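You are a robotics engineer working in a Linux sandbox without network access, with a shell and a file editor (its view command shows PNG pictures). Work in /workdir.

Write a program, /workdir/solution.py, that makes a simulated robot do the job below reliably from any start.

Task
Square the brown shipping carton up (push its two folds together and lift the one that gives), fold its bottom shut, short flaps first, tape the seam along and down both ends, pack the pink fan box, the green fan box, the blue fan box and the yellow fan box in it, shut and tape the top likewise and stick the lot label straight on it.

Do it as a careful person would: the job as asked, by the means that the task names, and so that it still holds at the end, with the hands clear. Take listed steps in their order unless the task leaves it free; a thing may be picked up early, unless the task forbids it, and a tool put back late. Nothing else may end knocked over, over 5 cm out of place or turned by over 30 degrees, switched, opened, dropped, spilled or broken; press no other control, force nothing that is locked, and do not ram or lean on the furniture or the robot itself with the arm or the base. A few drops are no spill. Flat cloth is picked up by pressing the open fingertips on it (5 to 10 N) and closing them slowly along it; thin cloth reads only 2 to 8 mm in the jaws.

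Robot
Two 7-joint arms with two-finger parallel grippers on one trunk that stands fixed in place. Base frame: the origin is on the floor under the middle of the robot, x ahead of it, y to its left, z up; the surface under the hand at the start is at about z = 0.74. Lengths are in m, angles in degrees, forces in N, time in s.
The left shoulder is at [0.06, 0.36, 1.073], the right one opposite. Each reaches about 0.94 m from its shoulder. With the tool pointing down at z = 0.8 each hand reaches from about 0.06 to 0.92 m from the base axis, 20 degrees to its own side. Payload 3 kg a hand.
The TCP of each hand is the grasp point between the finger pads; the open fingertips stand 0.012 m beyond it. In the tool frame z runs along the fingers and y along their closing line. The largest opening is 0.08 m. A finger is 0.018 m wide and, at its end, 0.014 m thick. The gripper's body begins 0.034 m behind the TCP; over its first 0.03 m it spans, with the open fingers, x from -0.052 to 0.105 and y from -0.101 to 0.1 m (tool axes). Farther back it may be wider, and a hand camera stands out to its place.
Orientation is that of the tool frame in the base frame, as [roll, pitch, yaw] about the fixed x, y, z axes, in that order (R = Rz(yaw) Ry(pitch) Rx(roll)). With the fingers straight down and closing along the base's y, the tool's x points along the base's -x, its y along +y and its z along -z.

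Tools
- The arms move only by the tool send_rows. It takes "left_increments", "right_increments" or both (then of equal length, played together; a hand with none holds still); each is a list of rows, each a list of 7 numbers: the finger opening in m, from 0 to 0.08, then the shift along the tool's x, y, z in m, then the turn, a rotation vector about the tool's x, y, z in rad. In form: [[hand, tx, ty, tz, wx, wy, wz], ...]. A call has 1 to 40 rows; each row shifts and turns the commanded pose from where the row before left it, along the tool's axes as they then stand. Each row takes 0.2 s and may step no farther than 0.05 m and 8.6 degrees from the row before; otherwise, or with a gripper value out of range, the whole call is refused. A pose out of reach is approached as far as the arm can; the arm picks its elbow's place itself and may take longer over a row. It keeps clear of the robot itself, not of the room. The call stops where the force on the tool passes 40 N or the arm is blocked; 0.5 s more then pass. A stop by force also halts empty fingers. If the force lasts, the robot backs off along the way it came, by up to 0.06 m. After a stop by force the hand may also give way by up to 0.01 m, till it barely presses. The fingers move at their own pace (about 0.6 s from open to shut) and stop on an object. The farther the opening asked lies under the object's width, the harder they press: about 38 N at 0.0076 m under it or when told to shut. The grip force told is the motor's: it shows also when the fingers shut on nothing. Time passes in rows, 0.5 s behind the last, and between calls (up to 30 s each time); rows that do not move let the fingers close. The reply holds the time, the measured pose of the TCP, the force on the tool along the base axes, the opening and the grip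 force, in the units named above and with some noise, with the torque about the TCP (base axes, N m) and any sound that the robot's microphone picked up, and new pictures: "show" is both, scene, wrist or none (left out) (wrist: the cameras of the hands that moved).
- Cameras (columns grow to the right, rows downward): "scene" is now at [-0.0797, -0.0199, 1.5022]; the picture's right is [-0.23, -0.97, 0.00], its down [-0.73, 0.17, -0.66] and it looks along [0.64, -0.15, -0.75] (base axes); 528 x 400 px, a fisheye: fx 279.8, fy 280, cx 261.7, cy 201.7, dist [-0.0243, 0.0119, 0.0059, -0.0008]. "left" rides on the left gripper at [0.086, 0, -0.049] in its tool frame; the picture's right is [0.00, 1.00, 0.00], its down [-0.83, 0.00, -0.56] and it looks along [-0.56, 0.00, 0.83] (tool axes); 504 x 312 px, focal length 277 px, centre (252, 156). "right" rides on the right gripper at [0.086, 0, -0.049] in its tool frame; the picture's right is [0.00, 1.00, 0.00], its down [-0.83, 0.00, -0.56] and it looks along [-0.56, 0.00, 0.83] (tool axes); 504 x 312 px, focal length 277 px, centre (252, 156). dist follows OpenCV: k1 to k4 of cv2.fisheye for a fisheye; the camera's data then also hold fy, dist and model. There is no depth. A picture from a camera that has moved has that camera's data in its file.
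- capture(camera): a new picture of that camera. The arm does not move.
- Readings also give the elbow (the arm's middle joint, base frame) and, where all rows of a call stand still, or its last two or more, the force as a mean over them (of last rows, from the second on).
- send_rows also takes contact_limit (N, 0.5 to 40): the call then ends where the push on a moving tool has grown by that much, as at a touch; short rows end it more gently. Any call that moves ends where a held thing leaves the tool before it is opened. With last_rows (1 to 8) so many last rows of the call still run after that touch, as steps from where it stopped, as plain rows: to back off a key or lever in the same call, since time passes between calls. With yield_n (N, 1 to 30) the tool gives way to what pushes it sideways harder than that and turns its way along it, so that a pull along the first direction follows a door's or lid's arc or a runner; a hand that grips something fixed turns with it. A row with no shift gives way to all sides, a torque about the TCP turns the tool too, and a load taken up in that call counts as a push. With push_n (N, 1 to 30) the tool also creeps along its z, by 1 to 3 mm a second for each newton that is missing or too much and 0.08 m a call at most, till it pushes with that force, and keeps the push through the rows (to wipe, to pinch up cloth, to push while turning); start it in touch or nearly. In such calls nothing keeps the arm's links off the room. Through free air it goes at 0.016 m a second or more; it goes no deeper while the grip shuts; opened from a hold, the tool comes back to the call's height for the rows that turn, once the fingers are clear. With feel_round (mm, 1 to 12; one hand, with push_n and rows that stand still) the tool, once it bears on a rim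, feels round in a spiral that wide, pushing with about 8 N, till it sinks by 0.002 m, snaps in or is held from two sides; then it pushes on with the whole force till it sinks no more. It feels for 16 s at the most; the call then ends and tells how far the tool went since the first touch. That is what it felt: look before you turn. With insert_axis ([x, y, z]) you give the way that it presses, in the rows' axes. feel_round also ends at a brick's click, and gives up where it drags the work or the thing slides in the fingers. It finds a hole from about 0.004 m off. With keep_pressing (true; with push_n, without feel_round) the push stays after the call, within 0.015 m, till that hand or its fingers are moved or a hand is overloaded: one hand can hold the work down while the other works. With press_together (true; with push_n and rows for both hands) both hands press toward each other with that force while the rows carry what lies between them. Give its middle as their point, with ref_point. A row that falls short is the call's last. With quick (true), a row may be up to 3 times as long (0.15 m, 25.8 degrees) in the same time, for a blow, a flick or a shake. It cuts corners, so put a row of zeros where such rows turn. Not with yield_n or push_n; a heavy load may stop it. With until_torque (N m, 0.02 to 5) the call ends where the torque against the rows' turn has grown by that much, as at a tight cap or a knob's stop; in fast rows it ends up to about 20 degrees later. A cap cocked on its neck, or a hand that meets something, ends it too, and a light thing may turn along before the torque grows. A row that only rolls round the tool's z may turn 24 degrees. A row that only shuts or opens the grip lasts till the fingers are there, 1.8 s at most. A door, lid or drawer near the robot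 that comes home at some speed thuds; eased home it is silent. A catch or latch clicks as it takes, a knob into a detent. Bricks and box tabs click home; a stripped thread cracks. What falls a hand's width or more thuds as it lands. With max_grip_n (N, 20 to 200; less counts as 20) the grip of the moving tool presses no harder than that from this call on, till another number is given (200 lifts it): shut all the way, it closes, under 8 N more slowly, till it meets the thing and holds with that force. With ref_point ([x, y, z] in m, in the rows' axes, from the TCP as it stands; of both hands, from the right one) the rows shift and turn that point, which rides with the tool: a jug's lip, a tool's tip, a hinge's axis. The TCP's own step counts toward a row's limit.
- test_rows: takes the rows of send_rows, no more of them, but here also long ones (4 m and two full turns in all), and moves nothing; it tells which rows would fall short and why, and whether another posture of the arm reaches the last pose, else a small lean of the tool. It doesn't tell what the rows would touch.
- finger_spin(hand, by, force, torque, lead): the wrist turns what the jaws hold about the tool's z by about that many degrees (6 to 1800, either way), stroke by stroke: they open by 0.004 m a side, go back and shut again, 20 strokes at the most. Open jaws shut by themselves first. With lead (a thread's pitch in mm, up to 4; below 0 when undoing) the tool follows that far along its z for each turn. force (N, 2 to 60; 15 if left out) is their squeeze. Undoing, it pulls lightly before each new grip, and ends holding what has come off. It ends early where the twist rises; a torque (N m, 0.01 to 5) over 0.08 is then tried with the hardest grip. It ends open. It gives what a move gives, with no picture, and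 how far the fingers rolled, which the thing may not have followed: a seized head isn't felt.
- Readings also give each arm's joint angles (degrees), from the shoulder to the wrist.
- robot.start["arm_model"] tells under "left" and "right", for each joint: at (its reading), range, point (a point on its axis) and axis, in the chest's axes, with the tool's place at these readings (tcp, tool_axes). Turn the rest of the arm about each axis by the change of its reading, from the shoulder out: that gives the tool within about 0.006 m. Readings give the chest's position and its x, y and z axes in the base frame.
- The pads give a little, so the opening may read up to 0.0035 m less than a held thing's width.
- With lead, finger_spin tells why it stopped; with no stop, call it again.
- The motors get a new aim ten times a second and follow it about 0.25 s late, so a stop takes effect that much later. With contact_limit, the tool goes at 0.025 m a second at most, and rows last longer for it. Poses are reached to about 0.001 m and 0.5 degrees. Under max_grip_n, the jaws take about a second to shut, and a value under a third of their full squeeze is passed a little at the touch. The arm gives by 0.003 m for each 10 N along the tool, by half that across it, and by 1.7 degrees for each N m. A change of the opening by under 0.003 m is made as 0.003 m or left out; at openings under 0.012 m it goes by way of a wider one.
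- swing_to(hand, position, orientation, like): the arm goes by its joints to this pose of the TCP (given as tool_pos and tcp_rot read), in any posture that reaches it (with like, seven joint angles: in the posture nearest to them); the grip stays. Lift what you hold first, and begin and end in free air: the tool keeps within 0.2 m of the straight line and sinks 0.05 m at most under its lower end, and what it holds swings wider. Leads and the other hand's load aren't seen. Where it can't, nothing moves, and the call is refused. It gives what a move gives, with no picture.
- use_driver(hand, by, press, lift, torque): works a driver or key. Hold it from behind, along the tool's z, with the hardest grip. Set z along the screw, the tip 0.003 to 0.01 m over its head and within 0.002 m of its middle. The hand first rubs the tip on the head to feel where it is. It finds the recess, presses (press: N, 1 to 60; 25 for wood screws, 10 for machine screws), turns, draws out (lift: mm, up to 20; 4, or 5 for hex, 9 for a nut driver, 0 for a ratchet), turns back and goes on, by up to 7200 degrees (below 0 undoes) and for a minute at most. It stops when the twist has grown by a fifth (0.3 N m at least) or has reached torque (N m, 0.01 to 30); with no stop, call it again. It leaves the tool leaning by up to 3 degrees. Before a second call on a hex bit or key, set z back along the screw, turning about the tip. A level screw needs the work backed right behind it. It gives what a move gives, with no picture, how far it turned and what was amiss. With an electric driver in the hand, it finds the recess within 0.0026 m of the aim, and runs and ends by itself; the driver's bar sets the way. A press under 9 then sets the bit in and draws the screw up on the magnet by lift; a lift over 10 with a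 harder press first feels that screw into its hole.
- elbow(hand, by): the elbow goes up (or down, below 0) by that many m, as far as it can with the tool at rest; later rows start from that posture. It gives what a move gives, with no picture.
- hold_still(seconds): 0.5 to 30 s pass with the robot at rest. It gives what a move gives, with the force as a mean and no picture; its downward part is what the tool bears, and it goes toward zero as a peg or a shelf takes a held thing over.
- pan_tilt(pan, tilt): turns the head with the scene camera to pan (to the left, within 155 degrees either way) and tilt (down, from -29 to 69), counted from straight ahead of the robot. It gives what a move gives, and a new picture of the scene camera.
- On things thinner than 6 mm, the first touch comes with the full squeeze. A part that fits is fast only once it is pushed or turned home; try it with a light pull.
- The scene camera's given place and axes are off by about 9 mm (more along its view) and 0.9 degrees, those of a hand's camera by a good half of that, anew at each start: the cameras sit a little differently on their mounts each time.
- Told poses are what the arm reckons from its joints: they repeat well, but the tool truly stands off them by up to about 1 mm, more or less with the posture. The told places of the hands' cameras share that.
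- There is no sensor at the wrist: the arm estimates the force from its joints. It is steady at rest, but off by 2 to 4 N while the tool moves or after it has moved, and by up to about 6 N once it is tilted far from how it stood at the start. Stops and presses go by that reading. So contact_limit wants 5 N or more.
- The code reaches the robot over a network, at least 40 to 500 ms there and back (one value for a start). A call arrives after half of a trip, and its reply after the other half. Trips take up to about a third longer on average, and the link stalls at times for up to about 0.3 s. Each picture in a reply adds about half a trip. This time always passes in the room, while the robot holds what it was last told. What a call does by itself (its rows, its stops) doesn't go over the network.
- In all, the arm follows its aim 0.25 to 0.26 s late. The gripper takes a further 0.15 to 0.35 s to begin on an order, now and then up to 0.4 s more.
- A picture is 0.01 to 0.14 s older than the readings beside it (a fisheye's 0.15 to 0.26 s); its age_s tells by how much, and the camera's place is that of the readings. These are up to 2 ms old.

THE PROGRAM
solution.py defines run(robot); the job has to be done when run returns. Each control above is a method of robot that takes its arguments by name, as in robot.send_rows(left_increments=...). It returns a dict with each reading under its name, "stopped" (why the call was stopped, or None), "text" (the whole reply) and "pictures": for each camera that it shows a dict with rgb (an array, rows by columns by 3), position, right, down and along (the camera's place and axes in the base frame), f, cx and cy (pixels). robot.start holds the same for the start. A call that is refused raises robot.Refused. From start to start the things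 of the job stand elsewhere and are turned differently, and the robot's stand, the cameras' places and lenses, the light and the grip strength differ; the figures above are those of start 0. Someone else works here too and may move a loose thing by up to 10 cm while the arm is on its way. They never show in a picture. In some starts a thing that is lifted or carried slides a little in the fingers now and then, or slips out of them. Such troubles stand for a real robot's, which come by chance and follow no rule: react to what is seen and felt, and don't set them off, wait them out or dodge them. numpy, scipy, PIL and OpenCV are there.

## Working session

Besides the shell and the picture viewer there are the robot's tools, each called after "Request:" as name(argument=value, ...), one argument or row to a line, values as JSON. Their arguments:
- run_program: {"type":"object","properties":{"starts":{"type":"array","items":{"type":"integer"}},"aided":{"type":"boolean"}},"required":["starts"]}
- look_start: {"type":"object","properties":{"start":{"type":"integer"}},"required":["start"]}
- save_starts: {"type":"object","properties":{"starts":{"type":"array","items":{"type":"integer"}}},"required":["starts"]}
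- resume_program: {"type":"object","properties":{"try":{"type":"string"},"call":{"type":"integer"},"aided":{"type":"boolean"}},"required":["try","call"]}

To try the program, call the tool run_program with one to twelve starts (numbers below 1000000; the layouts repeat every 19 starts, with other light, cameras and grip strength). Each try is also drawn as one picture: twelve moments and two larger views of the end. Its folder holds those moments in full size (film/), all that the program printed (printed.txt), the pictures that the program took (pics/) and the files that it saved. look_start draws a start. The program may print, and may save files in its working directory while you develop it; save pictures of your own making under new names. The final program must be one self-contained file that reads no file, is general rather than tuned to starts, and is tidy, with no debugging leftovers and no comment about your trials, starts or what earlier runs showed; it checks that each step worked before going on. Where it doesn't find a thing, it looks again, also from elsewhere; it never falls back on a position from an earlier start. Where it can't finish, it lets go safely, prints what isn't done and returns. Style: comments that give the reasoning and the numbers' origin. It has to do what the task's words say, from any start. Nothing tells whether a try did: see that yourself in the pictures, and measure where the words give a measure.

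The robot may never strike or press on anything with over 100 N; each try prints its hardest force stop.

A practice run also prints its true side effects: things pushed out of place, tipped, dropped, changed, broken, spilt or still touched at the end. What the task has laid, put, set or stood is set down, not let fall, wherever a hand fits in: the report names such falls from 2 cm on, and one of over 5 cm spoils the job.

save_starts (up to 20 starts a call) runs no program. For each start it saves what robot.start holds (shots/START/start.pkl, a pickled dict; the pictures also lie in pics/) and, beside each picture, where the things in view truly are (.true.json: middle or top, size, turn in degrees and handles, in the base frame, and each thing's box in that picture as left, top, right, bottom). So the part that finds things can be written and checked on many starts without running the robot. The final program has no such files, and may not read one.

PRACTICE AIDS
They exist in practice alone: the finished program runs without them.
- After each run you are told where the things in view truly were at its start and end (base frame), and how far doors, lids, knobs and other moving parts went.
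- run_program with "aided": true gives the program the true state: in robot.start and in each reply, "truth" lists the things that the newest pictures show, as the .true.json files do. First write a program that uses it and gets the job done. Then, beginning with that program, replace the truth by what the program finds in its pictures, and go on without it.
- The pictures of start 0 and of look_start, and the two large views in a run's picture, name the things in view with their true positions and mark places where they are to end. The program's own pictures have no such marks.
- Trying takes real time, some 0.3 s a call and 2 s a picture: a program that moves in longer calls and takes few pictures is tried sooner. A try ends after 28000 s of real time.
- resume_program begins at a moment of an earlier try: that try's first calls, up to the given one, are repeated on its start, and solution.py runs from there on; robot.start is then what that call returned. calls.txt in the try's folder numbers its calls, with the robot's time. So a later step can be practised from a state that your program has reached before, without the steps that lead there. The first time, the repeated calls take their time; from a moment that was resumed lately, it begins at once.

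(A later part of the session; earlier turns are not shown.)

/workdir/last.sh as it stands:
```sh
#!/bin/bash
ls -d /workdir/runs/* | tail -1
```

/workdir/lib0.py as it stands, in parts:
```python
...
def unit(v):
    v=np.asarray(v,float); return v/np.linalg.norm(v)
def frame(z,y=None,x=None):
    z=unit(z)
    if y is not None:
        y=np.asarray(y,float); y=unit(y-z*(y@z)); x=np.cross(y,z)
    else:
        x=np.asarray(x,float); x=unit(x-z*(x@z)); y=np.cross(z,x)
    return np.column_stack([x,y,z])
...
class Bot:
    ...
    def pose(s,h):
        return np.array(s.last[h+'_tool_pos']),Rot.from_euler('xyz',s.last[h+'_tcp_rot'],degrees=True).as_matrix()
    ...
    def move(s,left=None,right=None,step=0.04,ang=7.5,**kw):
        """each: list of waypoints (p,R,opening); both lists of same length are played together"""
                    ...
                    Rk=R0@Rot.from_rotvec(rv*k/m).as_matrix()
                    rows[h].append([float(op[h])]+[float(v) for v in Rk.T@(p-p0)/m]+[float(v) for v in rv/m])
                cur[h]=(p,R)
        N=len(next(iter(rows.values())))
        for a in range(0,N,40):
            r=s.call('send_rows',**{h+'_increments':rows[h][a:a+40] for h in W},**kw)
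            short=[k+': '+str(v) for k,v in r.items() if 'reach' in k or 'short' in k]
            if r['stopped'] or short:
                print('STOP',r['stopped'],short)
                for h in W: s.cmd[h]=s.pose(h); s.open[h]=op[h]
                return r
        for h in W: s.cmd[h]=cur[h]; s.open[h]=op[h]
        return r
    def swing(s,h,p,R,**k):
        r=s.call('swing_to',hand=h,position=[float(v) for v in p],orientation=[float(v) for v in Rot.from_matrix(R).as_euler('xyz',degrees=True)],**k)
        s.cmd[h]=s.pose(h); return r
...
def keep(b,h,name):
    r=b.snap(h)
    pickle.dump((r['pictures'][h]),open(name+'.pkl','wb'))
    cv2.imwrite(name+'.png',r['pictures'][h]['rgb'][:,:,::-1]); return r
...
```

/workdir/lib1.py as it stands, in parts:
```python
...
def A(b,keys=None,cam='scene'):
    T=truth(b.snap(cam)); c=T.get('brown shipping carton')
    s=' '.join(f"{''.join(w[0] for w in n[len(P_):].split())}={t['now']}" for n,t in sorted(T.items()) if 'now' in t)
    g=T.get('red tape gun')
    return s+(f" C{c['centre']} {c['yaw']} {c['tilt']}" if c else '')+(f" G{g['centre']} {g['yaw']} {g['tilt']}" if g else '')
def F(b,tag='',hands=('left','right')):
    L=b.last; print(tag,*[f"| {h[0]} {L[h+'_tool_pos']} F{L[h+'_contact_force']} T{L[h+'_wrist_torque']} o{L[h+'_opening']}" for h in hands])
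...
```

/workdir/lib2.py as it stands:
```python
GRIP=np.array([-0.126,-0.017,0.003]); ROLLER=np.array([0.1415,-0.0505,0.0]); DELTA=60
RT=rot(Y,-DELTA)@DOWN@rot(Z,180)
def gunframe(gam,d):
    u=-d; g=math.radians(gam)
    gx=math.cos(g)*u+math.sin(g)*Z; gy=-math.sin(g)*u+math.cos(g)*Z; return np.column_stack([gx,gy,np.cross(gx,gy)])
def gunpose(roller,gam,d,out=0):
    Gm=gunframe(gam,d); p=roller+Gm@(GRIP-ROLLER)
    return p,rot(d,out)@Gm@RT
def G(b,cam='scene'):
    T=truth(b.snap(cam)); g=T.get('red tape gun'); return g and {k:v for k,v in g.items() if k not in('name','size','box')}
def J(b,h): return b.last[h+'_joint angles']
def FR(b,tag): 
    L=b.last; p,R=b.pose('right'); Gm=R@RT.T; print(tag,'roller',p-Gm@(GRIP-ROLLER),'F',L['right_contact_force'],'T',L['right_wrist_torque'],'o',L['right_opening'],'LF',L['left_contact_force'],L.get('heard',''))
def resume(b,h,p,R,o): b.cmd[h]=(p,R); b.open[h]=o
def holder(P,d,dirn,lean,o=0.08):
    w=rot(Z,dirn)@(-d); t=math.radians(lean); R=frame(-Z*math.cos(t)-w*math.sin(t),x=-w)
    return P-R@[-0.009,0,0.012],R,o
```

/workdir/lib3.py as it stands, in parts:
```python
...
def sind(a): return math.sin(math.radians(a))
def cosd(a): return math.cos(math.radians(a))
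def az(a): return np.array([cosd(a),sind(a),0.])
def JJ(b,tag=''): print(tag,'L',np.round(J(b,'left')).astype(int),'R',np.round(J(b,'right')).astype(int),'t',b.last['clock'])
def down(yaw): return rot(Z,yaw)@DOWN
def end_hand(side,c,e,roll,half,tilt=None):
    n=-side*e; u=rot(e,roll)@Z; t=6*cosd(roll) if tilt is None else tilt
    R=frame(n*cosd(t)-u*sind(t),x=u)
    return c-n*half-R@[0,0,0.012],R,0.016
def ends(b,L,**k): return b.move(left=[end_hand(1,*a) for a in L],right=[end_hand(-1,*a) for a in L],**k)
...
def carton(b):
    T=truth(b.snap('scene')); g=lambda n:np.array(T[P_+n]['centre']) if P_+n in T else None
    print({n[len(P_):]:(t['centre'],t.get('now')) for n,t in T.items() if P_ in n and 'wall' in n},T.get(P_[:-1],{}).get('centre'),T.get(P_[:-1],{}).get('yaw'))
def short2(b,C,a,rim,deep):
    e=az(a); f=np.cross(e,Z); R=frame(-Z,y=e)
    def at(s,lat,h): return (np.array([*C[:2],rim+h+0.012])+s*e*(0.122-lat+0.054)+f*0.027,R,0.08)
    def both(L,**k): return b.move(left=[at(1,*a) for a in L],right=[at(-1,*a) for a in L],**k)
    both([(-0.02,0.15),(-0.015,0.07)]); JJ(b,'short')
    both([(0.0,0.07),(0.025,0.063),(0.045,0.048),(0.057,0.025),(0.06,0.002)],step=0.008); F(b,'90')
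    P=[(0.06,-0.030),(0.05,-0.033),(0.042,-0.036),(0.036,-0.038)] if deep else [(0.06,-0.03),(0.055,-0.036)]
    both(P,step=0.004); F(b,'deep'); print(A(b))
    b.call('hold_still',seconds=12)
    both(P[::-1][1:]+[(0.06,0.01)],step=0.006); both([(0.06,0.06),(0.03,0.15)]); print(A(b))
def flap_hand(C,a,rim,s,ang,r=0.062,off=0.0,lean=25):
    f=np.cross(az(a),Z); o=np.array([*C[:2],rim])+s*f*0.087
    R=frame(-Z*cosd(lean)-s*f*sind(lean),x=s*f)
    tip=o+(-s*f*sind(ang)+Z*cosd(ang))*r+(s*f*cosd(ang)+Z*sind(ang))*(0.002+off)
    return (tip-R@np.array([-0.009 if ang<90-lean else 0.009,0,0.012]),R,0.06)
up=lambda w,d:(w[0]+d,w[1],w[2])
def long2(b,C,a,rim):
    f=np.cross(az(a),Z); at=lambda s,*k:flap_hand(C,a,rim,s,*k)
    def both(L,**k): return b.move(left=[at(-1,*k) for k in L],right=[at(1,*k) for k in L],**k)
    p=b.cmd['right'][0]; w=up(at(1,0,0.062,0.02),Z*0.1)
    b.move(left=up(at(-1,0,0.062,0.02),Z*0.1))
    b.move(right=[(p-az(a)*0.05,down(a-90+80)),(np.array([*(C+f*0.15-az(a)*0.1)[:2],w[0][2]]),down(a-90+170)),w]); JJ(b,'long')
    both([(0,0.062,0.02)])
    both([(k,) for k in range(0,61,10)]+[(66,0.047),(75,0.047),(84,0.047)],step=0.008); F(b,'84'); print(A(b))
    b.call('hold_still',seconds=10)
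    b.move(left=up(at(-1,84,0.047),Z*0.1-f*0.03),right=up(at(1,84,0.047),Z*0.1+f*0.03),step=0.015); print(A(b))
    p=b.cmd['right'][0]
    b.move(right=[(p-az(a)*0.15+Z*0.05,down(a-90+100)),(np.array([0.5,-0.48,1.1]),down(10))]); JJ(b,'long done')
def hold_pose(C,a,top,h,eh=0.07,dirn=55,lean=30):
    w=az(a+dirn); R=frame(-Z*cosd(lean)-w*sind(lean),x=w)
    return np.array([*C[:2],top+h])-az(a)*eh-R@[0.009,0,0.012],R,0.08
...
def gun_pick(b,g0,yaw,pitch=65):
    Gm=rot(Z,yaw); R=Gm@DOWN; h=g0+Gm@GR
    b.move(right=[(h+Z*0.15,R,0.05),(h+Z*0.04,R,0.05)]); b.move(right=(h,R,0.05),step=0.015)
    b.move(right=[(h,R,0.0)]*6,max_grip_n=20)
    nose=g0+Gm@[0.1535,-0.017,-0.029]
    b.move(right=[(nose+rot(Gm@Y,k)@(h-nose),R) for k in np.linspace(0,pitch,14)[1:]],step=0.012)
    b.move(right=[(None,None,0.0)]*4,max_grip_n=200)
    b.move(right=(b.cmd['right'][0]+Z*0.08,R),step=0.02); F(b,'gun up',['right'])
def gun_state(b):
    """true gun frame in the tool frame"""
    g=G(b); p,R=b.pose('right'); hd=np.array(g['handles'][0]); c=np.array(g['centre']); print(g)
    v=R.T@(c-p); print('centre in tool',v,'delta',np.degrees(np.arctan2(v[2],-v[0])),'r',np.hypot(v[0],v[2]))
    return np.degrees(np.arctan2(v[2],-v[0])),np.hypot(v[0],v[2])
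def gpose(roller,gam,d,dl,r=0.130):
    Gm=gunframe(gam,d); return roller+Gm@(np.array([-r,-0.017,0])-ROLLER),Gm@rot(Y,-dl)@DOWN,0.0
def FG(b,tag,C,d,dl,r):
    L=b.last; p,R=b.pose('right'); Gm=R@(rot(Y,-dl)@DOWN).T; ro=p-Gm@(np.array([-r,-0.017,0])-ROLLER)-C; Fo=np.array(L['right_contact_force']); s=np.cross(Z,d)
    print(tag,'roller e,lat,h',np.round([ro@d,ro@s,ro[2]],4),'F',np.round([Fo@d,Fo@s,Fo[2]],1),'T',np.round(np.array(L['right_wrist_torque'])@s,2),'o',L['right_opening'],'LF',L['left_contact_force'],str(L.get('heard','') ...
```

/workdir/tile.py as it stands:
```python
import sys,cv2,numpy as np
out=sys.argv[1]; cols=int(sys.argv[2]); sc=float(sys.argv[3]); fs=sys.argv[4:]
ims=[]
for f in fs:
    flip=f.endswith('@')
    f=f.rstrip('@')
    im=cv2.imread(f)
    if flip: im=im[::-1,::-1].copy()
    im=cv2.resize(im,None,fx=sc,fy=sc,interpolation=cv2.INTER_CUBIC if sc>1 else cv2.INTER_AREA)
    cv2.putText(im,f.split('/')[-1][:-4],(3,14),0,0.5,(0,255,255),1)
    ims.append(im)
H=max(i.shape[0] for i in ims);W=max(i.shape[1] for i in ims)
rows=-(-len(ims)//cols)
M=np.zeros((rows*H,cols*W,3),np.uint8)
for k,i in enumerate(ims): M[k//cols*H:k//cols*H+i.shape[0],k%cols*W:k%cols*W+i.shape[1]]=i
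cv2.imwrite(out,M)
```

Request:
resume_program(
  try="013_start4",
  call=33,
  aided=true,
)

```text
start 4: the program ran to its end; ended at 193 s after 45 calls; force stops 4, the hardest at 53 N; side effects: pk carton right bottom is still touched; pk carton front bottom is still touched; pk gun is still touched; picture: runs/033_start4/film.png
truly, at the start (base frame, m): brown shipping carton middle [0.545, -0.085, 0.742], turned -90.0 degrees; pink fan box middle [0.51, 0.115, 0.759], turned 0.0 degrees; brown shipping carton inside top [0.5, -0.085, 0.828], turned -90.0 degrees; green fan box middle [0.643, 0.307, 0.759], turned 76.0 degrees; blue fan box middle [0.512, 0.334, 0.759], turned 163.0 degrees; yellow fan box middle [0.744, 0.33, 0.759], turned -110.0 degrees; lot label middle [0.695, 0.13, 0.815], turned -90.0 degrees; brown shipping carton left wall middle [0.545, -0.05, 0.749], turned to 2.0 degrees (shut 90.0, open 0.0); brown shipping carton left bottom flap middle [0.455, -0.05, 0.749], turned to 0.0 degrees (shut 90.0, open 0.0); brown shipping carton front bottom flap middle [0.451, -0.085, 0.742], turned to 0.0 degrees (shut 90.0, open 0.0); brown shipping carton left top flap middle [0.635, -0.05, 0.749], turned to 0.0 degrees (shut 90.0, open 0.0); brown shipping carton back wall middle [0.545, -0.255, 0.752], turned to 178.0 degrees (shut 90.0, open 0.0); brown shipping carton front top flap middle [0.639, -0.085, 0.742], turned to 0.0 degrees (shut 90.0, open 0.0); brown shipping carton back bottom flap middle [0.451, -0.255, 0.752], turned to 0.0 degrees (shut 90.0, open 0.0); brown shipping carton back top flap middle [0.639, -0.255, 0.752], turned to 0.0 degrees (shut 90.0, open 0.0); label feeder middle [0.721, 0.13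, 0.777], turned -90.0 degrees
truly, at the end (base frame, m): brown shipping carton middle [0.471, -0.194, 0.876], turned -106.0 degrees; pink fan box middle [0.51, 0.115, 0.759], turned 0.0 degrees; brown shipping carton inside top [0.55, -0.217, 0.928], turned -106.0 degrees; green fan box middle [0.643, 0.307, 0.759], turned 76.0 degrees; blue fan box middle [0.512, 0.334, 0.759], turned 163.0 degrees; yellow fan box middle [0.744, 0.33, 0.759], turned -110.0 degrees; lot label middle [0.695, 0.13, 0.815], turned -90.0 degrees; brown shipping carton right bottom flap middle [0.527, -0.302, 0.941], turned to 75.8 degrees (shut 90.0, open 0.0); brown shipping carton right wall middle [0.517, -0.342, 0.884], turned to 85.1 degrees (shut 90.0, open 0.0); brown shipping carton front bottom flap middle [0.429, -0.181, 0.943], turned to -62.7 degrees (shut 90.0, open 0.0); brown shipping carton back bottom flap middle [0.634, -0.257, 0.985], turned to -13.5 degrees (shut 90.0, open 0.0); brown shipping carton back wall middle [0.633, -0.257, 0.892], turned to 94.9 degrees (shut 90.0, open 0.0); red tape gun middle [0.705, -0.488, 0.966], turned 10.0 degrees; brown shipping carton right top flap middle [0.525, -0.343, 0.794], turned to 1.4 degrees (shut 90.0, open 0.0); brown shipping carton front top flap middle [0.473, -0.194, 0.783], turned to -8.6 degrees (shut 90.0, open 0.0); brown shipping carton back top flap middle [0.639, -0.258, 0.798], turned to 2.9 degrees (shut 90.0, open 0.0)
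truly, parts that move: brown shipping carton left wall turns from 90 (shut) to 0 (open) degrees: 2 at the start, 2 to 135 on the way, 84.5 at the end; brown shipping carton left bottom flap turns from 90 (shut) to 0 (open) degrees: 0 at the start, 0 to 75.2 on the way, 42 at the end; brown shipping carton front bottom flap turns from 90 (shut) to 0 (open) degrees: 0 at the start, -62.7 to 0.1 on the way, -62.7 at the end; brown shipping carton left top flap turns from 90 (shut) to 0 (open) degrees: 0 at the start, -1.4 to 0 on the way, -1.2 at the end; brown shipping carton back wall turns from 90 (shut) to 0 (open) degrees: 178 at the start, 45 to 178 on the way, 94.9 at the end; brown shipping carton front top flap turns from 90 (shut) to 0 (open) degrees: 0 at the start, -8.7 to 18.5 on the way, -8.6 at the end; brown shipping carton back bottom flap turns from 90 (shut) to 0 (open) degrees: 0 at the start, -38.9 to 0 on the way, -13.5 at the end; brown shipping carton back top flap turns from 90 (shut) to 0 (open) degrees: 0 at the start, -17.6 to 2.9 on the way, 2.9 at the end
bbf=-17.1 btf=1.1 bw=97.3 fbf=-17.3 ftf=1.1 lbf=71.2 ltf=0.0 lw=82.7 C[0.46, -0.177, 0.876] -103.0 90 G[0.589, -0.511, 0.769] 10.0 0
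STOP stopped in row 5 (right hand): the force on the tool passed its limit at 49 N (the readings are from after the stop); the commanded pose is now the measured one []
bbf=-12.8 btf=0.3 bw=96.2 fbf=-12.8 ftf=2.2 lbf=42.3 ltf=0.0 lw=83.8 C[0.457, -0.179, 0.876] -103.0 90 G[0.589, -0.511, 0.769] 10.0 0
STOP None ['left hand out of reach, approached as far as the arm can: row 3 (row 3: the arm would meet the other arm; short by 0.004 m and 1.0 degrees)']
long L [-15  36  78 101 -46  68  54] R [  49   32  -55   82   31  104 -166] t 138.9
STOP None ['left hand out of reach, approached as far as the arm can: row 4 (row 4: the arm would meet the other arm; short by 0.022 m and 2.0 degrees)']
STOP stopped in row 2 (left hand): the force on the tool passed its limit at 45 N (the readings are from after the stop); the commanded pose is now the measured one []
84 | l [0.4181, -0.1517, 1.0191] F[-0.5, 7.4, 4.3] T[-0.15, 0.01, -0.03] o0.0602 | r [0.6433, -0.2445, 1.0095] F[5.1, -1.8, 10.3] T[0.42, -0.03, -0.17] o0.0596
bbf=-33.8 btf=-11.8 bw=94.1 fbf=-7.9 ftf=12.3 lbf=42.2 ltf=-1.2 lw=85.9 rbf=42.3 C[0.436, -0.182, 0.875] -103.0 90
bbf=-10.3 btf=-4.4 bw=90.0 fbf=-8.5 ftf=9.0 lbf=42.2 ltf=-1.2 lw=90.0 rbf=42.3 C[0.418, -0.177, 0.873] -105.0 83
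long done L [ -6  32  71 108 -60  53  72] R [ 36 -24 -46 132 -19  68 -10] t 161.2
{'left wall': ([0.558, -0.092, 0.876], 87.5), 'back wall': ([0.609, -0.236, 0.876], 92.5)} [0.443, -0.184, 0.876] -105.0
hold L [  4  53  67  92 -69  45  36] R [ 36 -24 -46 132 -19  68 -10] t 164.1
h | l [0.4965, -0.2692, 0.9546] F[0.3, 2.0, 10.5] T[0.11, 0.89, -0.09] o0.0801 | r [0.5007, -0.478, 1.0989] F[0.2, -0.5, -1.9] T[0.19, 0.04, 0.03] o0.0594
bbf=-12.3 btf=2.9 bw=94.5 fbf=-55.7 ftf=-8.7 lbf=42.0 ltf=-1.2 lw=85.5 rbf=63.6 C[0.472, -0.194, 0.876] -106.0 85
h | l [0.4966, -0.2685, 0.9489] F[1.5, 4.8, 18.4] T[0.14, 1.08, -0.01] o0.0798 | r [0.5005, -0.4779, 1.099] F[0.1, -0.6, -1.8] T[0.19, 0.02, 0.03] o0.0594
bbf=-13.5 btf=2.9 bw=95.6 fbf=-59.9 ftf=-8.7 lbf=42.0 ltf=-1.2 lw=84.4 rbf=73.3 C[0.471, -0.194, 0.876] -106.0 85
gun up | r [0.6519, -0.5138, 1.0863] F[0.5, 0.3, -5.6] T[0.05, 0.31, -0.03] o0.0221
{'centre': [0.705, -0.488, 0.965], 'yaw': 9.0, 'tilt': 64, 'foot_top_z': [0.813, 1.117], 'handles': [[0.667, -0.512, 1.049]]}
centre in tool [-0.0595  0.017   0.1199] delta 63.605847870890635 r 0.13383330449942676
```

```bash
cd /workdir && head -16 $(./last.sh)/printed.txt | cut -c1-260
```

```text
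near L [ -9  40  34 123  99  58  16] R [  3  35 -21 126  78 101  17] t 75.3
touch | l [0.5175, -0.0271, 0.8595] F[-2.9, 18.1, 0.7] T[-0.51, 0.09, 0.04] o0.0162 | r [0.5173, -0.2995, 0.8599] F[1.4, -17.1, -2.2] T[0.68, 0.12, 0.27] o0.016
STOP None ['left hand out of reach, approached as far as the arm can: row 24 (row 24: joint 7 at its end (1 is at the shoulder); short by 0.005 m and 5.0 degrees)']
turned | l [0.5827, -0.0727, 1.019] F[1.3, 12.8, -3.8] T[-0.62, 0.46, 0.47] o0.016 | r [0.504, -0.3326, 1.0196] F[-3.4, -11.5, -3.0] T[0.45, 0.05, -0.01] o0.016
 L [ 14  33  10 102  89  82 119] R [  1   5 -26 145  84  96 110] t 84.3
STOP None ['left hand out of reach, approached as far as the arm can: row 14 (row 14: joint 7 at its end (1 is at the shoulder); short by 0.003 m and 1.0 degrees)']
low | l [0.5858, -0.074, 0.9886] F[2.5, 15.9, -4.0] T[0.0, 0.23, 0.58] o0.0162 | r [0.503, -0.3333, 0.9783] F[-3.1, -13.9, -0.3] T[0.51, 0.07, 0.33] o0.0162
STOP None ['left hand out of reach, approached as far as the arm can: row 2 (row 2: joint 7 at its end (1 is at the shoulder); short by 0.023 m and 0.0 degrees)']
bbf=0.0 btf=0.4 bw=98.8 fbf=0.1 ftf=1.4 lbf=0.0 ltf=0.0 lw=81.2 rbf=0.0 C[0.46, -0.165, 0.876] -102.0 90
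{'left wall': ([0.568, -0.077, 0.876], 81.2), 'back wall': ([0.622, -0.227, 0.876], 98.8)} [0.46, -0.165, 0.876] -102.0
 L [ 14  16   6 102  61  76  66] R [  80   48 -126  144   79  120   45] t 100.6
short L [29 25  7 93 -4 61 17] R [  94   66 -109  142   61   82  -29] t 104.8
90 | l [0.5849, -0.1052, 0.9535] F[-3.7, 1.4, 27.7] T[-1.58, 0.57, -0.02] o0.0801 | r [0.5088, -0.3158, 0.9507] F[4.9, 4.5, 33.2] T[1.98, -0.74, -0.08] o0.0801
STOP stopped in row 3 (right hand): the force on the tool passed its limit at 50 N (the readings are from after the stop); the commanded pose is now the measured one []
deep | l [0.5885, -0.1054, 0.9547] F[2.8, 5.0, 6.5] T[-0.38, 0.0, 0.29] o0.0795 | r [0.51, -0.3168, 0.9518] F[-2.5, -2.1, 8.5] T[0.84, -0.06, 0.14] o0.0795
bbf=-17.1 btf=1.1 bw=97.3 fbf=-17.3 ftf=1.1 lbf=71.2 ltf=0.0 lw=82.7 C[0.46, -0.177, 0.876] -103.0 90 G[0.589, -0.511, 0.769] 10.0 0
```

View /workdir/runs/033_start4/film.png

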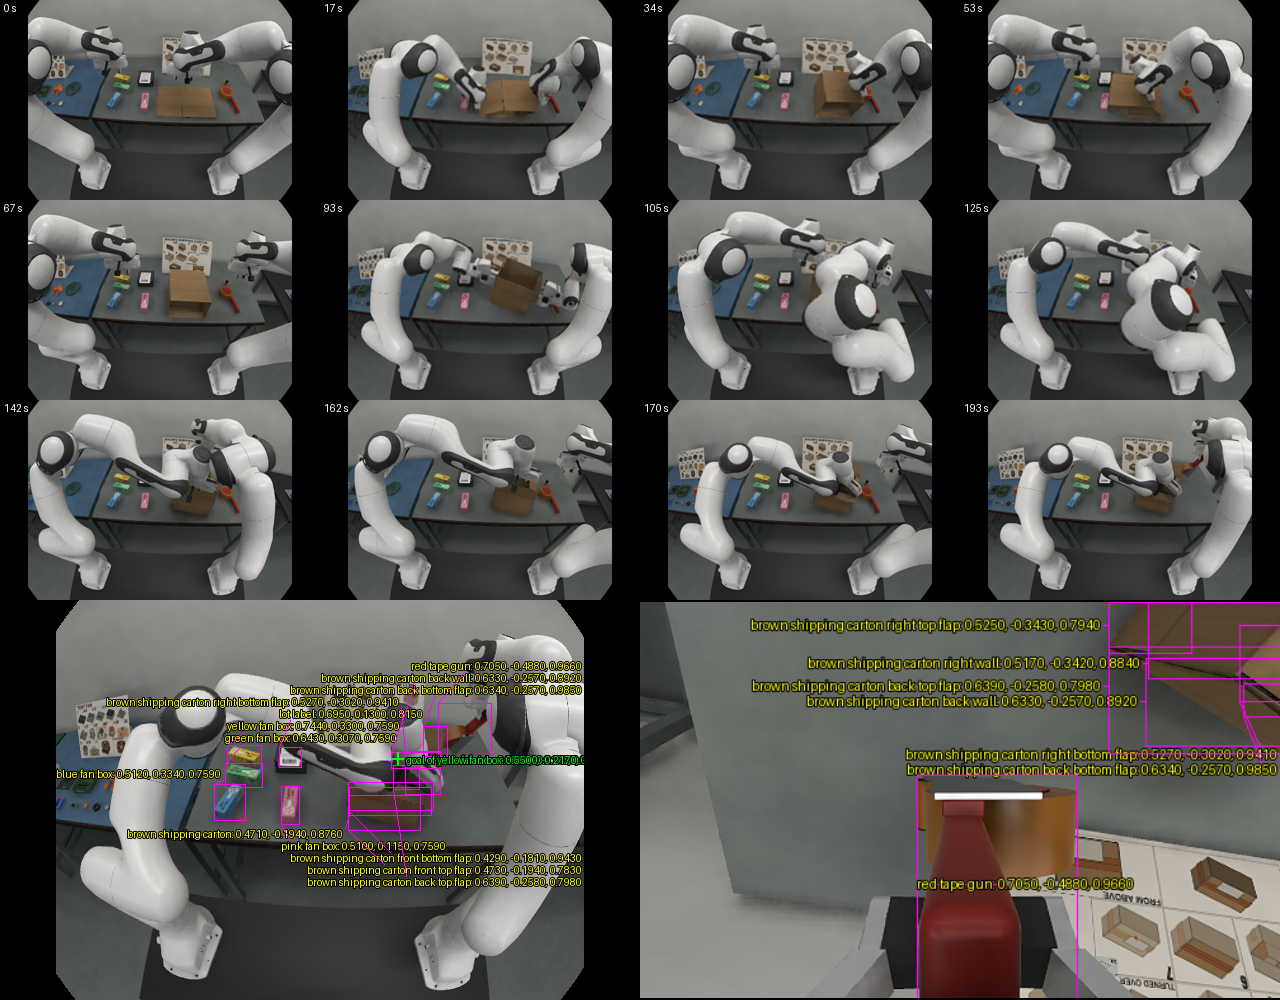

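```bash
cd /workdir && cat >> lib3.py <<'EOF'
SHO={'left':np.array([0.06,0.36,1.073]),'right':np.array([0.06,-0.36,1.073])}
def go(b,h,w,j7=None):
    p,R=w[0],w[1]; s=1 if h=='right' else -1
    v=p-R[:,2]*0.2-SHO[h]; j1=s*math.degrees(math.atan2(v[1],v[0]))
    if R[2,2]<-0.5:
        yaw=s*math.degrees(math.atan2(-R[1,0],-R[0,0])); k=(j1-yaw+225)%360-225
        like=[j1,15,0,110,0,60,k]
    else: like=[j1,30,0,120,90,80,j7]
    b.swing(h,p,R,like=like); p1,R1=b.pose(h)
    print('go',h,np.round(like).astype(int),np.round(J(b,h)).astype(int),'err',np.round((p1-p)*1000,1),np.round(np.degrees(Rot.from_matrix(R1@R.T).as_rotvec()),2),b.last['stopped'] or '')
def turn(b,c0,a0,c1,a1):
    e0,e1=az(a0),az(a1); h=0.1182; r0,r1=-90,0
    hi=lambda c,z=1.02:np.array([c[0],c[1],z])
    for s,hd in((1,'left'),(-1,'right')): go(b,hd,end_hand(s,hi(c0,1.08),e0,r0,0.19),-70)
    ends(b,[(hi(c0),e0,r0,0.15),(c0,e0,r0,0.14)]); ends(b,[(c0,e0,r0,0.128)],step=0.01); JJ(b,'near'); F(b); print(end_hand(1,c0,e0,r0,.128)[0],end_hand(-1,c0,e0,r0,.128)[0])
    ends(b,[(c0,e0,r0,h)],step=0.003); F(b,'touch')
    ends(b,[(c0+Z*0.02,e0,r0,h)],step=0.01)
    L=[(hi(c0),e0,r0,h)]+[(hi(c0+(c1-c0)*t),az(a0+(a1-a0)*t),r0+(r1-r0)*t,h) for t in np.linspace(0,1,19)[1:]]+[(c1+Z*0.012,e1,r1,h)]
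    r=ends(b,L,step=0.02); F(b,'turned'); JJ(b)
    ends(b,[(c1,e1,r1,h)],step=0.003); F(b,'low')
    ends(b,[(c1,e1,r1,0.13)],step=0.004)
    ends(b,[(c1,e1,r1,0.145),(hi(c1,1.0),e1,r1,0.16),(hi(c1,1.1),e1,r1,0.2,30)]); JJ(b,'out')
EOF
python3 - <<'EOF'
s=open('/workdir/lib3.py').read()
s=s.replace("""    both([(-0.02,0.15),(-0.015,0.07)]); JJ(b,'short')""","""    go(b,'left',at(1,-0.02,0.17)); go(b,'right',at(-1,-0.02,0.17))
    both([(-0.02,0.15),(-0.015,0.07)]); JJ(b,'short')""")
s=s.replace("""    b.move(left=up(at(-1,0,0.062,0.02),Z*0.1))
    b.move(right=[(p-az(a)*0.05,down(a-90+80)),(np.array([*(C+f*0.15-az(a)*0.1)[:2],w[0][2]]),down(a-90+170)),w]); JJ(b,'long')
""","""    b.move(left=(b.cmd['left'][0]+az(a)*0.1-f*0.1+Z*0.03,None)); go(b,'right',up(w,Z*0.03-az(a)*0.1))
    b.move(left=up(at(-1,0,0.062,0.02),Z*0.1),right=w); JJ(b,'long')
""")
s=s.replace("""    b.move(right=[(p-az(a)*0.15+Z*0.05,down(a-90+100)),(np.array([0.5,-0.48,1.1]),down(10))]); JJ(b,'long done')""","""    b.move(right=(p-az(a)*0.2+Z*0.05,None)); go(b,'right',(np.array([0.5,-0.52,1.1]),down(10))); JJ(b,'long done')""")
s=s.replace("""r=0.062,off=0.0,lean=25):""","""r=0.062,off=0.0,lean=25):""")
open('/workdir/lib3.py','w').write(s)
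s=open('/workdir/lib0.py').read()
s=s.replace("""                print('STOP',r['stopped'],short)
""","""                print('STOP',r['stopped'],short)
                if not getattr(s,'lax',False): raise RuntimeError('stop')
""")
open('/workdir/lib0.py','w').write(s)
EOF
cat > e14.py <<'EOF'
def run(robot):
    b=Bot(robot)
    c=np.array([0.541,-0.163,0.8285]); C=np.array([0.52,-0.2,0]); a=70; f=np.cross(az(a),Z)
    turn(b,c-X*0.02+Z*0.061,90,C+f*0.061+Z*(0.8765+0.02),a)
    print(A(b)); carton(b)
    short2(b,C,a,0.923,True)
    long2(b,C,a,0.927); carton(b)
    H=lambda h:hold_pose(C,a,0.929,h)
    b.move(left=[H(0.14),H(0.07)]); JJ(b,'hold')
    b.move(left=H(0.005),step=0.008); F(b,'h'); print(A(b))
    b.move(left=H(-0.004),step=0.002); F(b,'h'); print(A(b)); keep(b,'scene','hold'); keep(b,'left','holdl')
    gun_pick(b,np.array([0.589,-0.511,0.769]),10); gun_state(b); keep(b,'right','gun')
EOF
cat lib0.py lib1.py lib2.py lib3.py e14.py > solution.py
```

```text
(no output)
```

Request:
resume_program(
  try="013_start4",
  call=33,
  aided=true,
)

```text
start 4: the program ran to its end; ended at 198 s after 49 calls; force stops 0; side effects: pk carton back bottom is still touched; pk carton front bottom is still touched; pk gun is still touched; picture: runs/034_start4/film.png
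truly, at the start (base frame, m): brown shipping carton middle [0.545, -0.085, 0.742], turned -90.0 degrees; pink fan box middle [0.51, 0.115, 0.759], turned 0.0 degrees; brown shipping carton inside top [0.5, -0.085, 0.828], turned -90.0 degrees; green fan box middle [0.643, 0.307, 0.759], turned 76.0 degrees; blue fan box middle [0.512, 0.334, 0.759], turned 163.0 degrees; yellow fan box middle [0.744, 0.33, 0.759], turned -110.0 degrees; lot label middle [0.695, 0.13, 0.815], turned -90.0 degrees; brown shipping carton left wall middle [0.545, -0.05, 0.749], turned to 2.0 degrees (shut 90.0, open 0.0); brown shipping carton left bottom flap middle [0.455, -0.05, 0.749], turned to 0.0 degrees (shut 90.0, open 0.0); brown shipping carton front bottom flap middle [0.451, -0.085, 0.742], turned to 0.0 degrees (shut 90.0, open 0.0); brown shipping carton left top flap middle [0.635, -0.05, 0.749], turned to 0.0 degrees (shut 90.0, open 0.0); brown shipping carton back wall middle [0.545, -0.255, 0.752], turned to 178.0 degrees (shut 90.0, open 0.0); brown shipping carton front top flap middle [0.639, -0.085, 0.742], turned to 0.0 degrees (shut 90.0, open 0.0); brown shipping carton back bottom flap middle [0.451, -0.255, 0.752], turned to 0.0 degrees (shut 90.0, open 0.0); brown shipping carton back top flap middle [0.639, -0.255, 0.752], turned to 0.0 degrees (shut 90.0, open 0.0); label feeder middle [0.721, 0.13, 0.777], turned -90.0 degrees
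truly, at the end (base frame, m): brown shipping carton middle [0.424, -0.166, 0.875], turned -110.0 degrees; pink fan box middle [0.51, 0.115, 0.759], turned 0.0 degrees; brown shipping carton inside top [0.505, -0.196, 0.92], turned -110.0 degrees; green fan box middle [0.643, 0.307, 0.759], turned 76.0 degrees; blue fan box middle [0.512, 0.334, 0.759], turned 163.0 degrees; yellow fan box middle [0.744, 0.33, 0.759], turned -110.0 degrees; lot label middle [0.695, 0.13, 0.815], turned -90.0 degrees; brown shipping carton right bottom flap middle [0.478, -0.271, 0.922], turned to 90.7 degrees (shut 90.0, open 0.0); brown shipping carton back bottom flap middle [0.547, -0.214, 0.941], turned to 71.1 degrees (shut 90.0, open 0.0); brown shipping carton front bottom flap middle [0.464, -0.18, 0.932], turned to 82.3 degrees (shut 90.0, open 0.0); brown shipping carton back wall middle [0.586, -0.228, 0.876], turned to 91.0 degrees (shut 90.0, open 0.0); red tape gun middle [0.7, -0.492, 0.967], turned 10.0 degrees; brown shipping carton back top flap middle [0.586, -0.228, 0.783], turned to 1.9 degrees (shut 90.0, open 0.0); brown shipping carton front top flap middle [0.433, -0.169, 0.782], turned to 11.9 degrees (shut 90.0, open 0.0)
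truly, parts that move: brown shipping carton left wall turns from 90 (shut) to 0 (open) degrees: 2 at the start, 2 to 90.2 on the way, 89 at the end; brown shipping carton left bottom flap turns from 90 (shut) to 0 (open) degrees: 0 at the start, 0 to 148.2 on the way, 90.6 at the end; brown shipping carton front bottom flap turns from 90 (shut) to 0 (open) degrees: 0 at the start, 0 to 82.3 on the way, 82.3 at the end; brown shipping carton left top flap turns from 90 (shut) to 0 (open) degrees: 0 at the start, 0 to 0 on the way, 0 at the end; brown shipping carton back wall turns from 90 (shut) to 0 (open) degrees: 178 at the start, 89.8 to 178 on the way, 91 at the end; brown shipping carton front top flap turns from 90 (shut) to 0 (open) degrees: 0 at the start, 0 to 12.9 on the way, 11.9 at the end; brown shipping carton back bottom flap turns from 90 (shut) to 0 (open) degrees: 0 at the start, 0 to 80.9 on the way, 71.1 at the end; brown shipping carton back top flap turns from 90 (shut) to 0 (open) degrees: 0 at the start, -0.2 to 1.9 on the way, 1.9 at the end
rt L [35 25  0 93  0 61 15] R [ -4 -17   1 147   0  49  16] t 100.8
90 | l [0.5843, -0.1037, 0.9391] F[-2.1, -1.0, 4.8] T[-0.16, 0.0, 0.07] o0.0801 | r [0.507, -0.3168, 0.9391] F[1.2, 1.6, 3.3] T[0.31, 0.14, -0.08] o0.0798
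deep | l [0.5916, -0.0822, 0.8971] F[-2.5, -3.4, -0.2] T[-0.23, -0.12, -0.13] o0.0801 | r [0.4983, -0.3383, 0.8971] F[1.7, 4.7, -0.9] T[0.2, 0.16, 0.05] o0.0801
bbf=0.0 btf=0.7 bw=89.9 fbf=0.1 ftf=1.3 ltf=0.0 lw=90.1 rbf=148.8 rtf=-0.0 rw=90.1 C[0.44, -0.172, 0.876] -110.0 90
bbf=0.0 btf=1.0 bw=90.0 fbf=0.1 lbf=90.6 ltf=0.0 lw=90.0 rbf=90.9 rtf=-0.0 rw=90.0 C[0.441, -0.172, 0.876] -110.0 90
go right [   0   15    0  110    0   60 -160] [ -16   13   18   92    5   99 -158] err [-0.7  0.4  0.2] [ 0.07  0.19 -0.1 ] 
long L [ 45   4  14 117 -25  43  55] R [ -10   22   21   85    5   96 -149] t 138.9
84 | l [0.4835, -0.189, 0.9521] F[-6.7, 3.3, 4.7] T[-0.23, 0.01, 0.23] o0.0599 | r [0.558, -0.2148, 0.9513] F[5.1, -2.1, 4.6] T[0.06, 0.04, 0.02] o0.0594
bbf=80.5 btf=0.8 bw=90.1 fbf=79.1 ftf=1.6 ltf=0.0 lw=89.9 rbf=90.9 rtf=-0.0 rw=89.9 C[0.44, -0.172, 0.876] -110.0 90
bbf=47.2 btf=0.8 bw=90.2 fbf=46.4 ftf=1.5 ltf=0.0 lw=89.8 rbf=90.8 rtf=-0.0 rw=89.8 C[0.44, -0.172, 0.876] -110.0 90
go right [-20  15   0 110   0  60 -30] [-21 -15   1 131   0  64 -30] err [ 0.  -0.1 -0.3] [ 0.04 -0.2   0.2 ] 
long done L [ 46  14  10 111 -27  38  54] R [-21 -15   1 131   0  64 -30] t 166.6
{'left wall': ([0.564, -0.087, 0.876], 89.8), 'right wall': ([0.48, -0.316, 0.876], 89.8), 'back wall': ([0.603, -0.232, 0.876], 90.2)} [0.44, -0.172, 0.876] -110.0
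hold L [ 38  31  19  96 -19  26  12] R [-21 -15   1 131   0  64 -31] t 169.5
h | l [0.4992, -0.27, 0.963] F[1.6, 3.8, 17.3] T[-0.42, -0.31, -0.08] o0.0801 | r [0.4997, -0.5198, 1.1001] F[-0.1, -0.7, -0.1] T[0.05, 0.11, -0.02] o0.0594
bbf=65.3 btf=1.0 bw=91.0 fbf=76.0 ftf=12.9 ltf=0.0 lw=89.0 rbf=90.7 rtf=-0.0 rw=89.0 C[0.423, -0.165, 0.874] -110.0 89
h | l [0.5003, -0.2706, 0.9614] F[1.1, 6.7, 29.6] T[-0.47, -0.54, -0.31] o0.0801 | r [0.4997, -0.5196, 1.1003] F[0.0, -0.7, -0.1] T[0.03, 0.11, -0.02] o0.0594
bbf=66.0 btf=1.4 bw=91.0 fbf=77.3 ftf=12.4 ltf=0.0 lw=89.0 rbf=90.7 rtf=-0.0 rw=89.0 C[0.423, -0.166, 0.875] -110.0 89
gun up | r [0.6503, -0.5173, 1.0893] F[0.7, -0.7, -5.4] T[0.09, 0.44, -0.02] o0.0221
{'centre': [0.7, -0.491, 0.967], 'yaw': 10.0, 'tilt': 65, 'foot_top_z': [0.815, 1.118], 'handles': [[0.664, -0.515, 1.052]]}
centre in tool [-0.055   0.0174  0.1216] delta 65.68028879922583 r 0.13348250410703985
```

```bash
cd /workdir && head -22 $(./last.sh)/printed.txt | cut -c1-220
```

```text
go left [ 15  30   0 120  90  80 -70] [ -6   4  22 135 101  78 -50] err [0.  0.1 0.6] [-0.1 -0.2  0.1] 
go right [-24  30   0 120  90  80 -70] [-43  10  16 128  68 106 -50] err [-0.2  0.2 -0.1] [ 0.2 -0.1  0. ] 
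near L [  1  35  22 124 104  71 -71] R [-35  33  16 127  67  90 -67] t 77.2
 | l [0.5203, -0.0227, 0.8887] F[-0.6, 3.9, -3.1] T[-0.37, 0.23, 0.32] o0.016 | r [0.5204, -0.304, 0.889] F[0.9, -1.9, -1.3] T[0.39, 0.13, 0.07] o0.016
[ 0.521  -0.023   0.8895] [ 0.521  -0.303   0.8895]
touch | l [0.521, -0.0278, 0.8891] F[-2.7, 13.6, -1.2] T[-0.59, 0.28, 0.38] o0.016 | r [0.5214, -0.2994, 0.8891] F[0.9, -12.8, -1.3] T[0.54, 0.22, 0.21] o0.016
turned | l [0.625, -0.0922, 0.9081] F[3.3, 11.1, -4.0] T[-0.52, 0.17, 0.34] o0.016 | r [0.5319, -0.3488, 0.9099] F[-3.2, -12.1, -2.2] T[0.66, 0.09, 0.15] o0.016
 L [ 8 53 20 85 75 74 46] R [-39  21  15 138  82  81  22] t 87.3
low | l [0.6248, -0.094, 0.8991] F[4.6, 12.3, 6.7] T[-0.4, 0.35, 0.33] o0.016 | r [0.5315, -0.3506, 0.8984] F[-5.2, -13.7, 0.7] T[0.48, 0.14, 0.25] o0.016
out L [10 28 13 87 56 76 71] R [-42 -14  12 137  62  82  55] t 93.0
bbf=0.0 bw=89.8 fbf=0.1 lbf=0.0 ltf=0.0 lw=90.2 rbf=-0.0 rtf=-0.0 rw=90.2 C[0.439, -0.172, 0.876] -110.0 90 G[0.589, -0.511, 0.769] 10.0 0
{'left wall': ([0.563, -0.087, 0.876], 90.2), 'right wall': ([0.479, -0.316, 0.876], 90.2), 'back wall': ([0.603, -0.231, 0.876], 89.8)} [0.439, -0.172, 0.876] -110.0
go left [ 35  15   0 110   0  60  15] [36 22 -1 84  0 74 15] err [-0.   0.5 -0.4] [ 0.22  0.03 -0.2 ] 
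go right [ -5  15   0 110   0  60  15] [ -5 -24   0 138   0  66  15] err [-0.1  0.2 -0.2] [-0.09  0.03  0.3 ] 
short L [35 25  0 93  0 61 15] R [ -4 -17   1 147   0  49  16] t 100.8
90 | l [0.5843, -0.1037, 0.9391] F[-2.1, -1.0, 4.8] T[-0.16, 0.0, 0.07] o0.0801 | r [0.507, -0.3168, 0.9391] F[1.2, 1.6, 3.3] T[0.31, 0.14, -0.08] o0.0798
deep | l [0.5916, -0.0822, 0.8971] F[-2.5, -3.4, -0.2] T[-0.23, -0.12, -0.13] o0.0801 | r [0.4983, -0.3383, 0.8971] F[1.7, 4.7, -0.9] T[0.2, 0.16, 0.05] o0.0801
bbf=0.0 btf=0.7 bw=89.9 fbf=0.1 ftf=1.3 ltf=0.0 lw=90.1 rbf=148.8 rtf=-0.0 rw=90.1 C[0.44, -0.172, 0.876] -110.0 90
bbf=0.0 btf=1.0 bw=90.0 fbf=0.1 lbf=90.6 ltf=0.0 lw=90.0 rbf=90.9 rtf=-0.0 rw=90.0 C[0.441, -0.172, 0.876] -110.0 90
go right [   0   15    0  110    0   60 -160] [ -16   13   18   92    5   99 -158] err [-0.7  0.4  0.2] [ 0.07  0.19 -0.1 ] 
long L [ 45   4  14 117 -25  43  55] R [ -10   22   21   85    5   96 -149] t 138.9
84 | l [0.4835, -0.189, 0.9521] F[-6.7, 3.3, 4.7] T[-0.23, 0.01, 0.23] o0.0599 | r [0.558, -0.2148, 0.9513] F[5.1, -2.1, 4.6] T[0.06, 0.04, 0.02] o0.0594
```

```bash
cd /workdir && d=runs/034_start4 && python3 tile.py v/a.png 3 1.2 $d/hold.png $d/holdl.png $d/gun.png
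```

```text
(no output)
```

View /workdir/v/a.png

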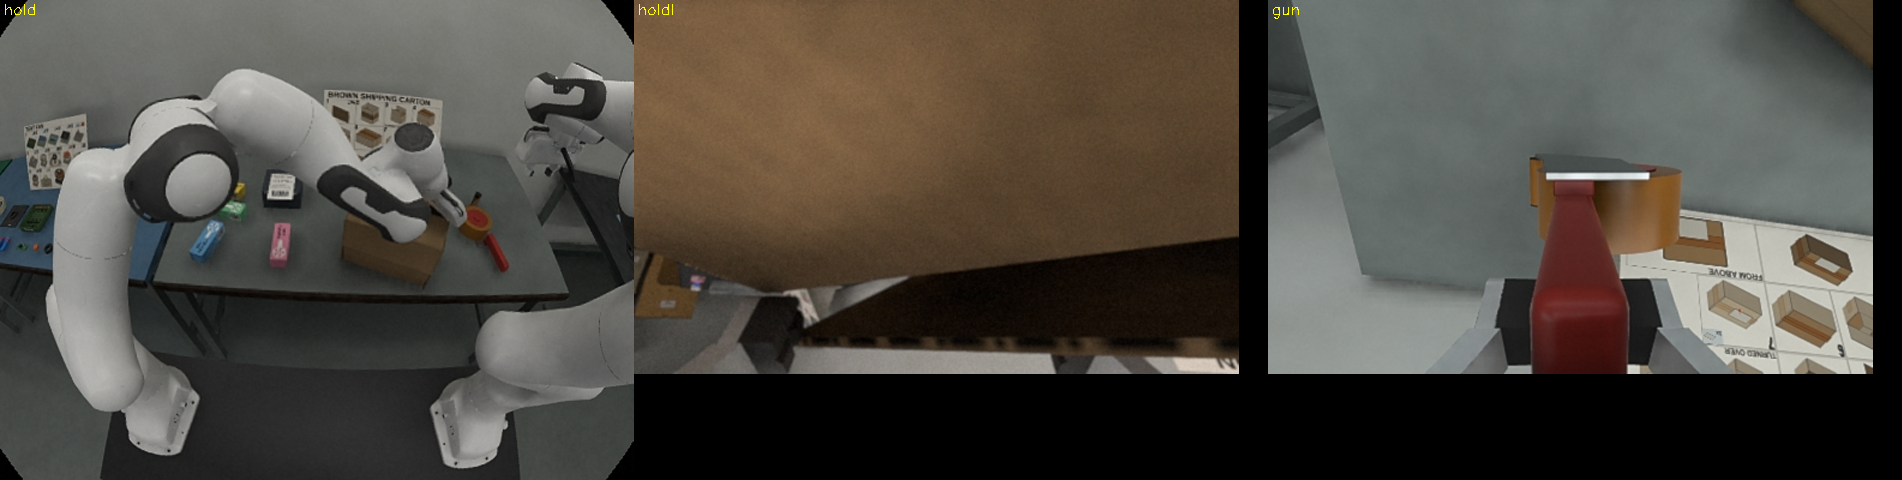

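```bash
cd /workdir && tail -22 runs/034_start4/calls.txt | cut -c1-120
```

```text
61 146.1 s capture
62 157.2 s hold_still
63 159.5 s send_rows
64 159.9 s capture
65 162.2 s send_rows
66 166.6 s swing_to
67 167.1 s capture
68 169.5 s send_rows
69 172.1 s send_rows
70 172.5 s capture
71 174.6 s send_rows
72 175.1 s capture
73 175.7 s capture
74 176.3 s capture
75 178.9 s send_rows
76 180.5 s send_rows
77 184.2 s send_rows
78 193.0 s send_rows
79 194.8 s send_rows
80 196.4 s send_rows
81 196.8 s capture
82 197.4 s capture
```

```bash
cd /workdir && cat >> lib3.py <<'EOF'
def hold_pose(C,a,top,h,eh=0.055,dirn=57,lean=36):
    w=az(a+dirn); R=frame(-Z*cosd(lean)-w*sind(lean),x=-w)
    return np.array([*C[:2],top+h])-az(a)*eh-R@[-0.009,0,0.012],R,0.08
def tape_pose(C,d,dl,r,e,h,gam,phi,N):
    """roller centre at (e,h); surface normal phi (0 start wall, 90 top, 180 far wall); N wanted push"""
    n=-d*cosd(phi)+Z*sind(phi); ro=C+d*e+Z*h
    p,R,o=gpose(ro,gam,d,dl,r); soft=np.cross(np.cross(Z,d),unit(ro-p))
    return p-N*(0.0003*n+0.0033*soft*(soft@n)),R,o
def tape(b,C,a,top,dl,r,N=5.5,leg=0.06):
    d=-az(a); C=np.array([*C[:2],top]); L=0.1238; rr=0.012
    W=lambda *k:tape_pose(C,d,dl,r,*k); P=lambda t:FG(b,t,C,d,dl,r)
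    b.move(right=[(b.cmd['right'][0]*[1,1,0]+Z*(top+0.36),None),W(0.2,0.10,285,0,0)])
    f=np.cross(az(a),Z)
    b.move(right=[up(W(0.1,0.10,280,0,0),f*0.08),up(W(-0.1,0.10,280,0,0),f*0.05),W(-0.17,0.05,280,0,0),W(-0.16,-leg,280,0,0)],step=0.03); JJ(b,'start'); P('free'); keep(b,'right','t0'); keep(b,'scene','s0')
    b.move(right=W(-L-rr,-leg,280,0,N),step=0.005); P('wall')
    b.move(right=W(-L-rr,-0.03,280,0,N),step=0.005); P('wall')
    b.move(right=W(-L-rr,-0.003,280,0,N),step=0.005); P('wall')
    for ph in (30,60,90):
        b.move(right=[W(-L-rr*cosd(k),rr*sind(k)-0.003*cosd(k),280,k,N) for k in (ph-20,ph-10,ph)],step=0.004); P(ph)
    b.move(right=W(-0.1,rr,280,90,N),step=0.005); P('top')
    b.move(right=W(-0.075,rr,280,90,N),step=0.005); P('top'); print(A(b)); keep(b,'right','t1')
    H=lambda *k,**kw:hold_pose(C,a,top,*k,**kw)
    b.move(left=[H(0.012),up(H(0.03),az(a+80)*0.12),up(H(0.03),az(a+60)*0.25)],step=0.02); print(A(b)); P('alone')
    for e in (-0.03,0.02,0.07,0.112):
        b.move(right=W(e,rr,280+32*(e+0.075)/0.187,90,N),step=0.006); P(e)
    H2=lambda h:H(h,eh=-0.02,dirn=20)
    b.move(left=[up(H2(0.05),az(a+30)*0.12),H2(0.02)]); b.move(left=H2(-0.006),step=0.003); P('held'); JJ(b)
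    for ph in (120,150,180):
        b.move(right=[W(L-rr*cosd(k),rr*sind(k)+0.003*cosd(k),312,k,N) for k in (ph-30,ph-20,ph-10,ph)],step=0.004); P(ph)
    for h in (-0.03,-leg):
        b.move(right=W(L+rr,h,312,180,N),step=0.005); P(h)
    keep(b,'right','t2'); JJ(b)
    b.move(right=W(L+rr+0.09,-leg,312,180,0),step=0.008); P('off')
    b.move(right=W(0.25,0.05,290,180,0),left=[H2(0.03)]); P('away')
    b.move(left=up(H2(0.1),az(a+30)*0.25)); print(A(b)); keep(b,'scene','s3')
EOF
cat > e15.py <<'EOF'
def run(robot):
    b=Bot(robot)
    C=np.array([0.5215,-0.2015,0]); a=70
    H=lambda h:hold_pose(C,a,0.929,h)
    go(b,'left',H(0.16)); b.move(left=H(0.07)); JJ(b,'hold')
    b.move(left=H(0.005),step=0.008); F(b,'h',['left']); print(A(b))
    b.move(left=H(-0.006),step=0.002); F(b,'h',['left']); print(A(b))
    gun_pick(b,np.array([0.589,-0.511,0.769]),10); dl,r=gun_state(b)
    tape(b,C,a,0.929,dl,r)
EOF
sed -i 's/k=(j1-yaw+225)%360-225/k=(j1-yaw+225)%360-225/' lib3.py
cat lib0.py lib1.py lib2.py lib3.py e15.py > solution.py
```

```text
(no output)
```

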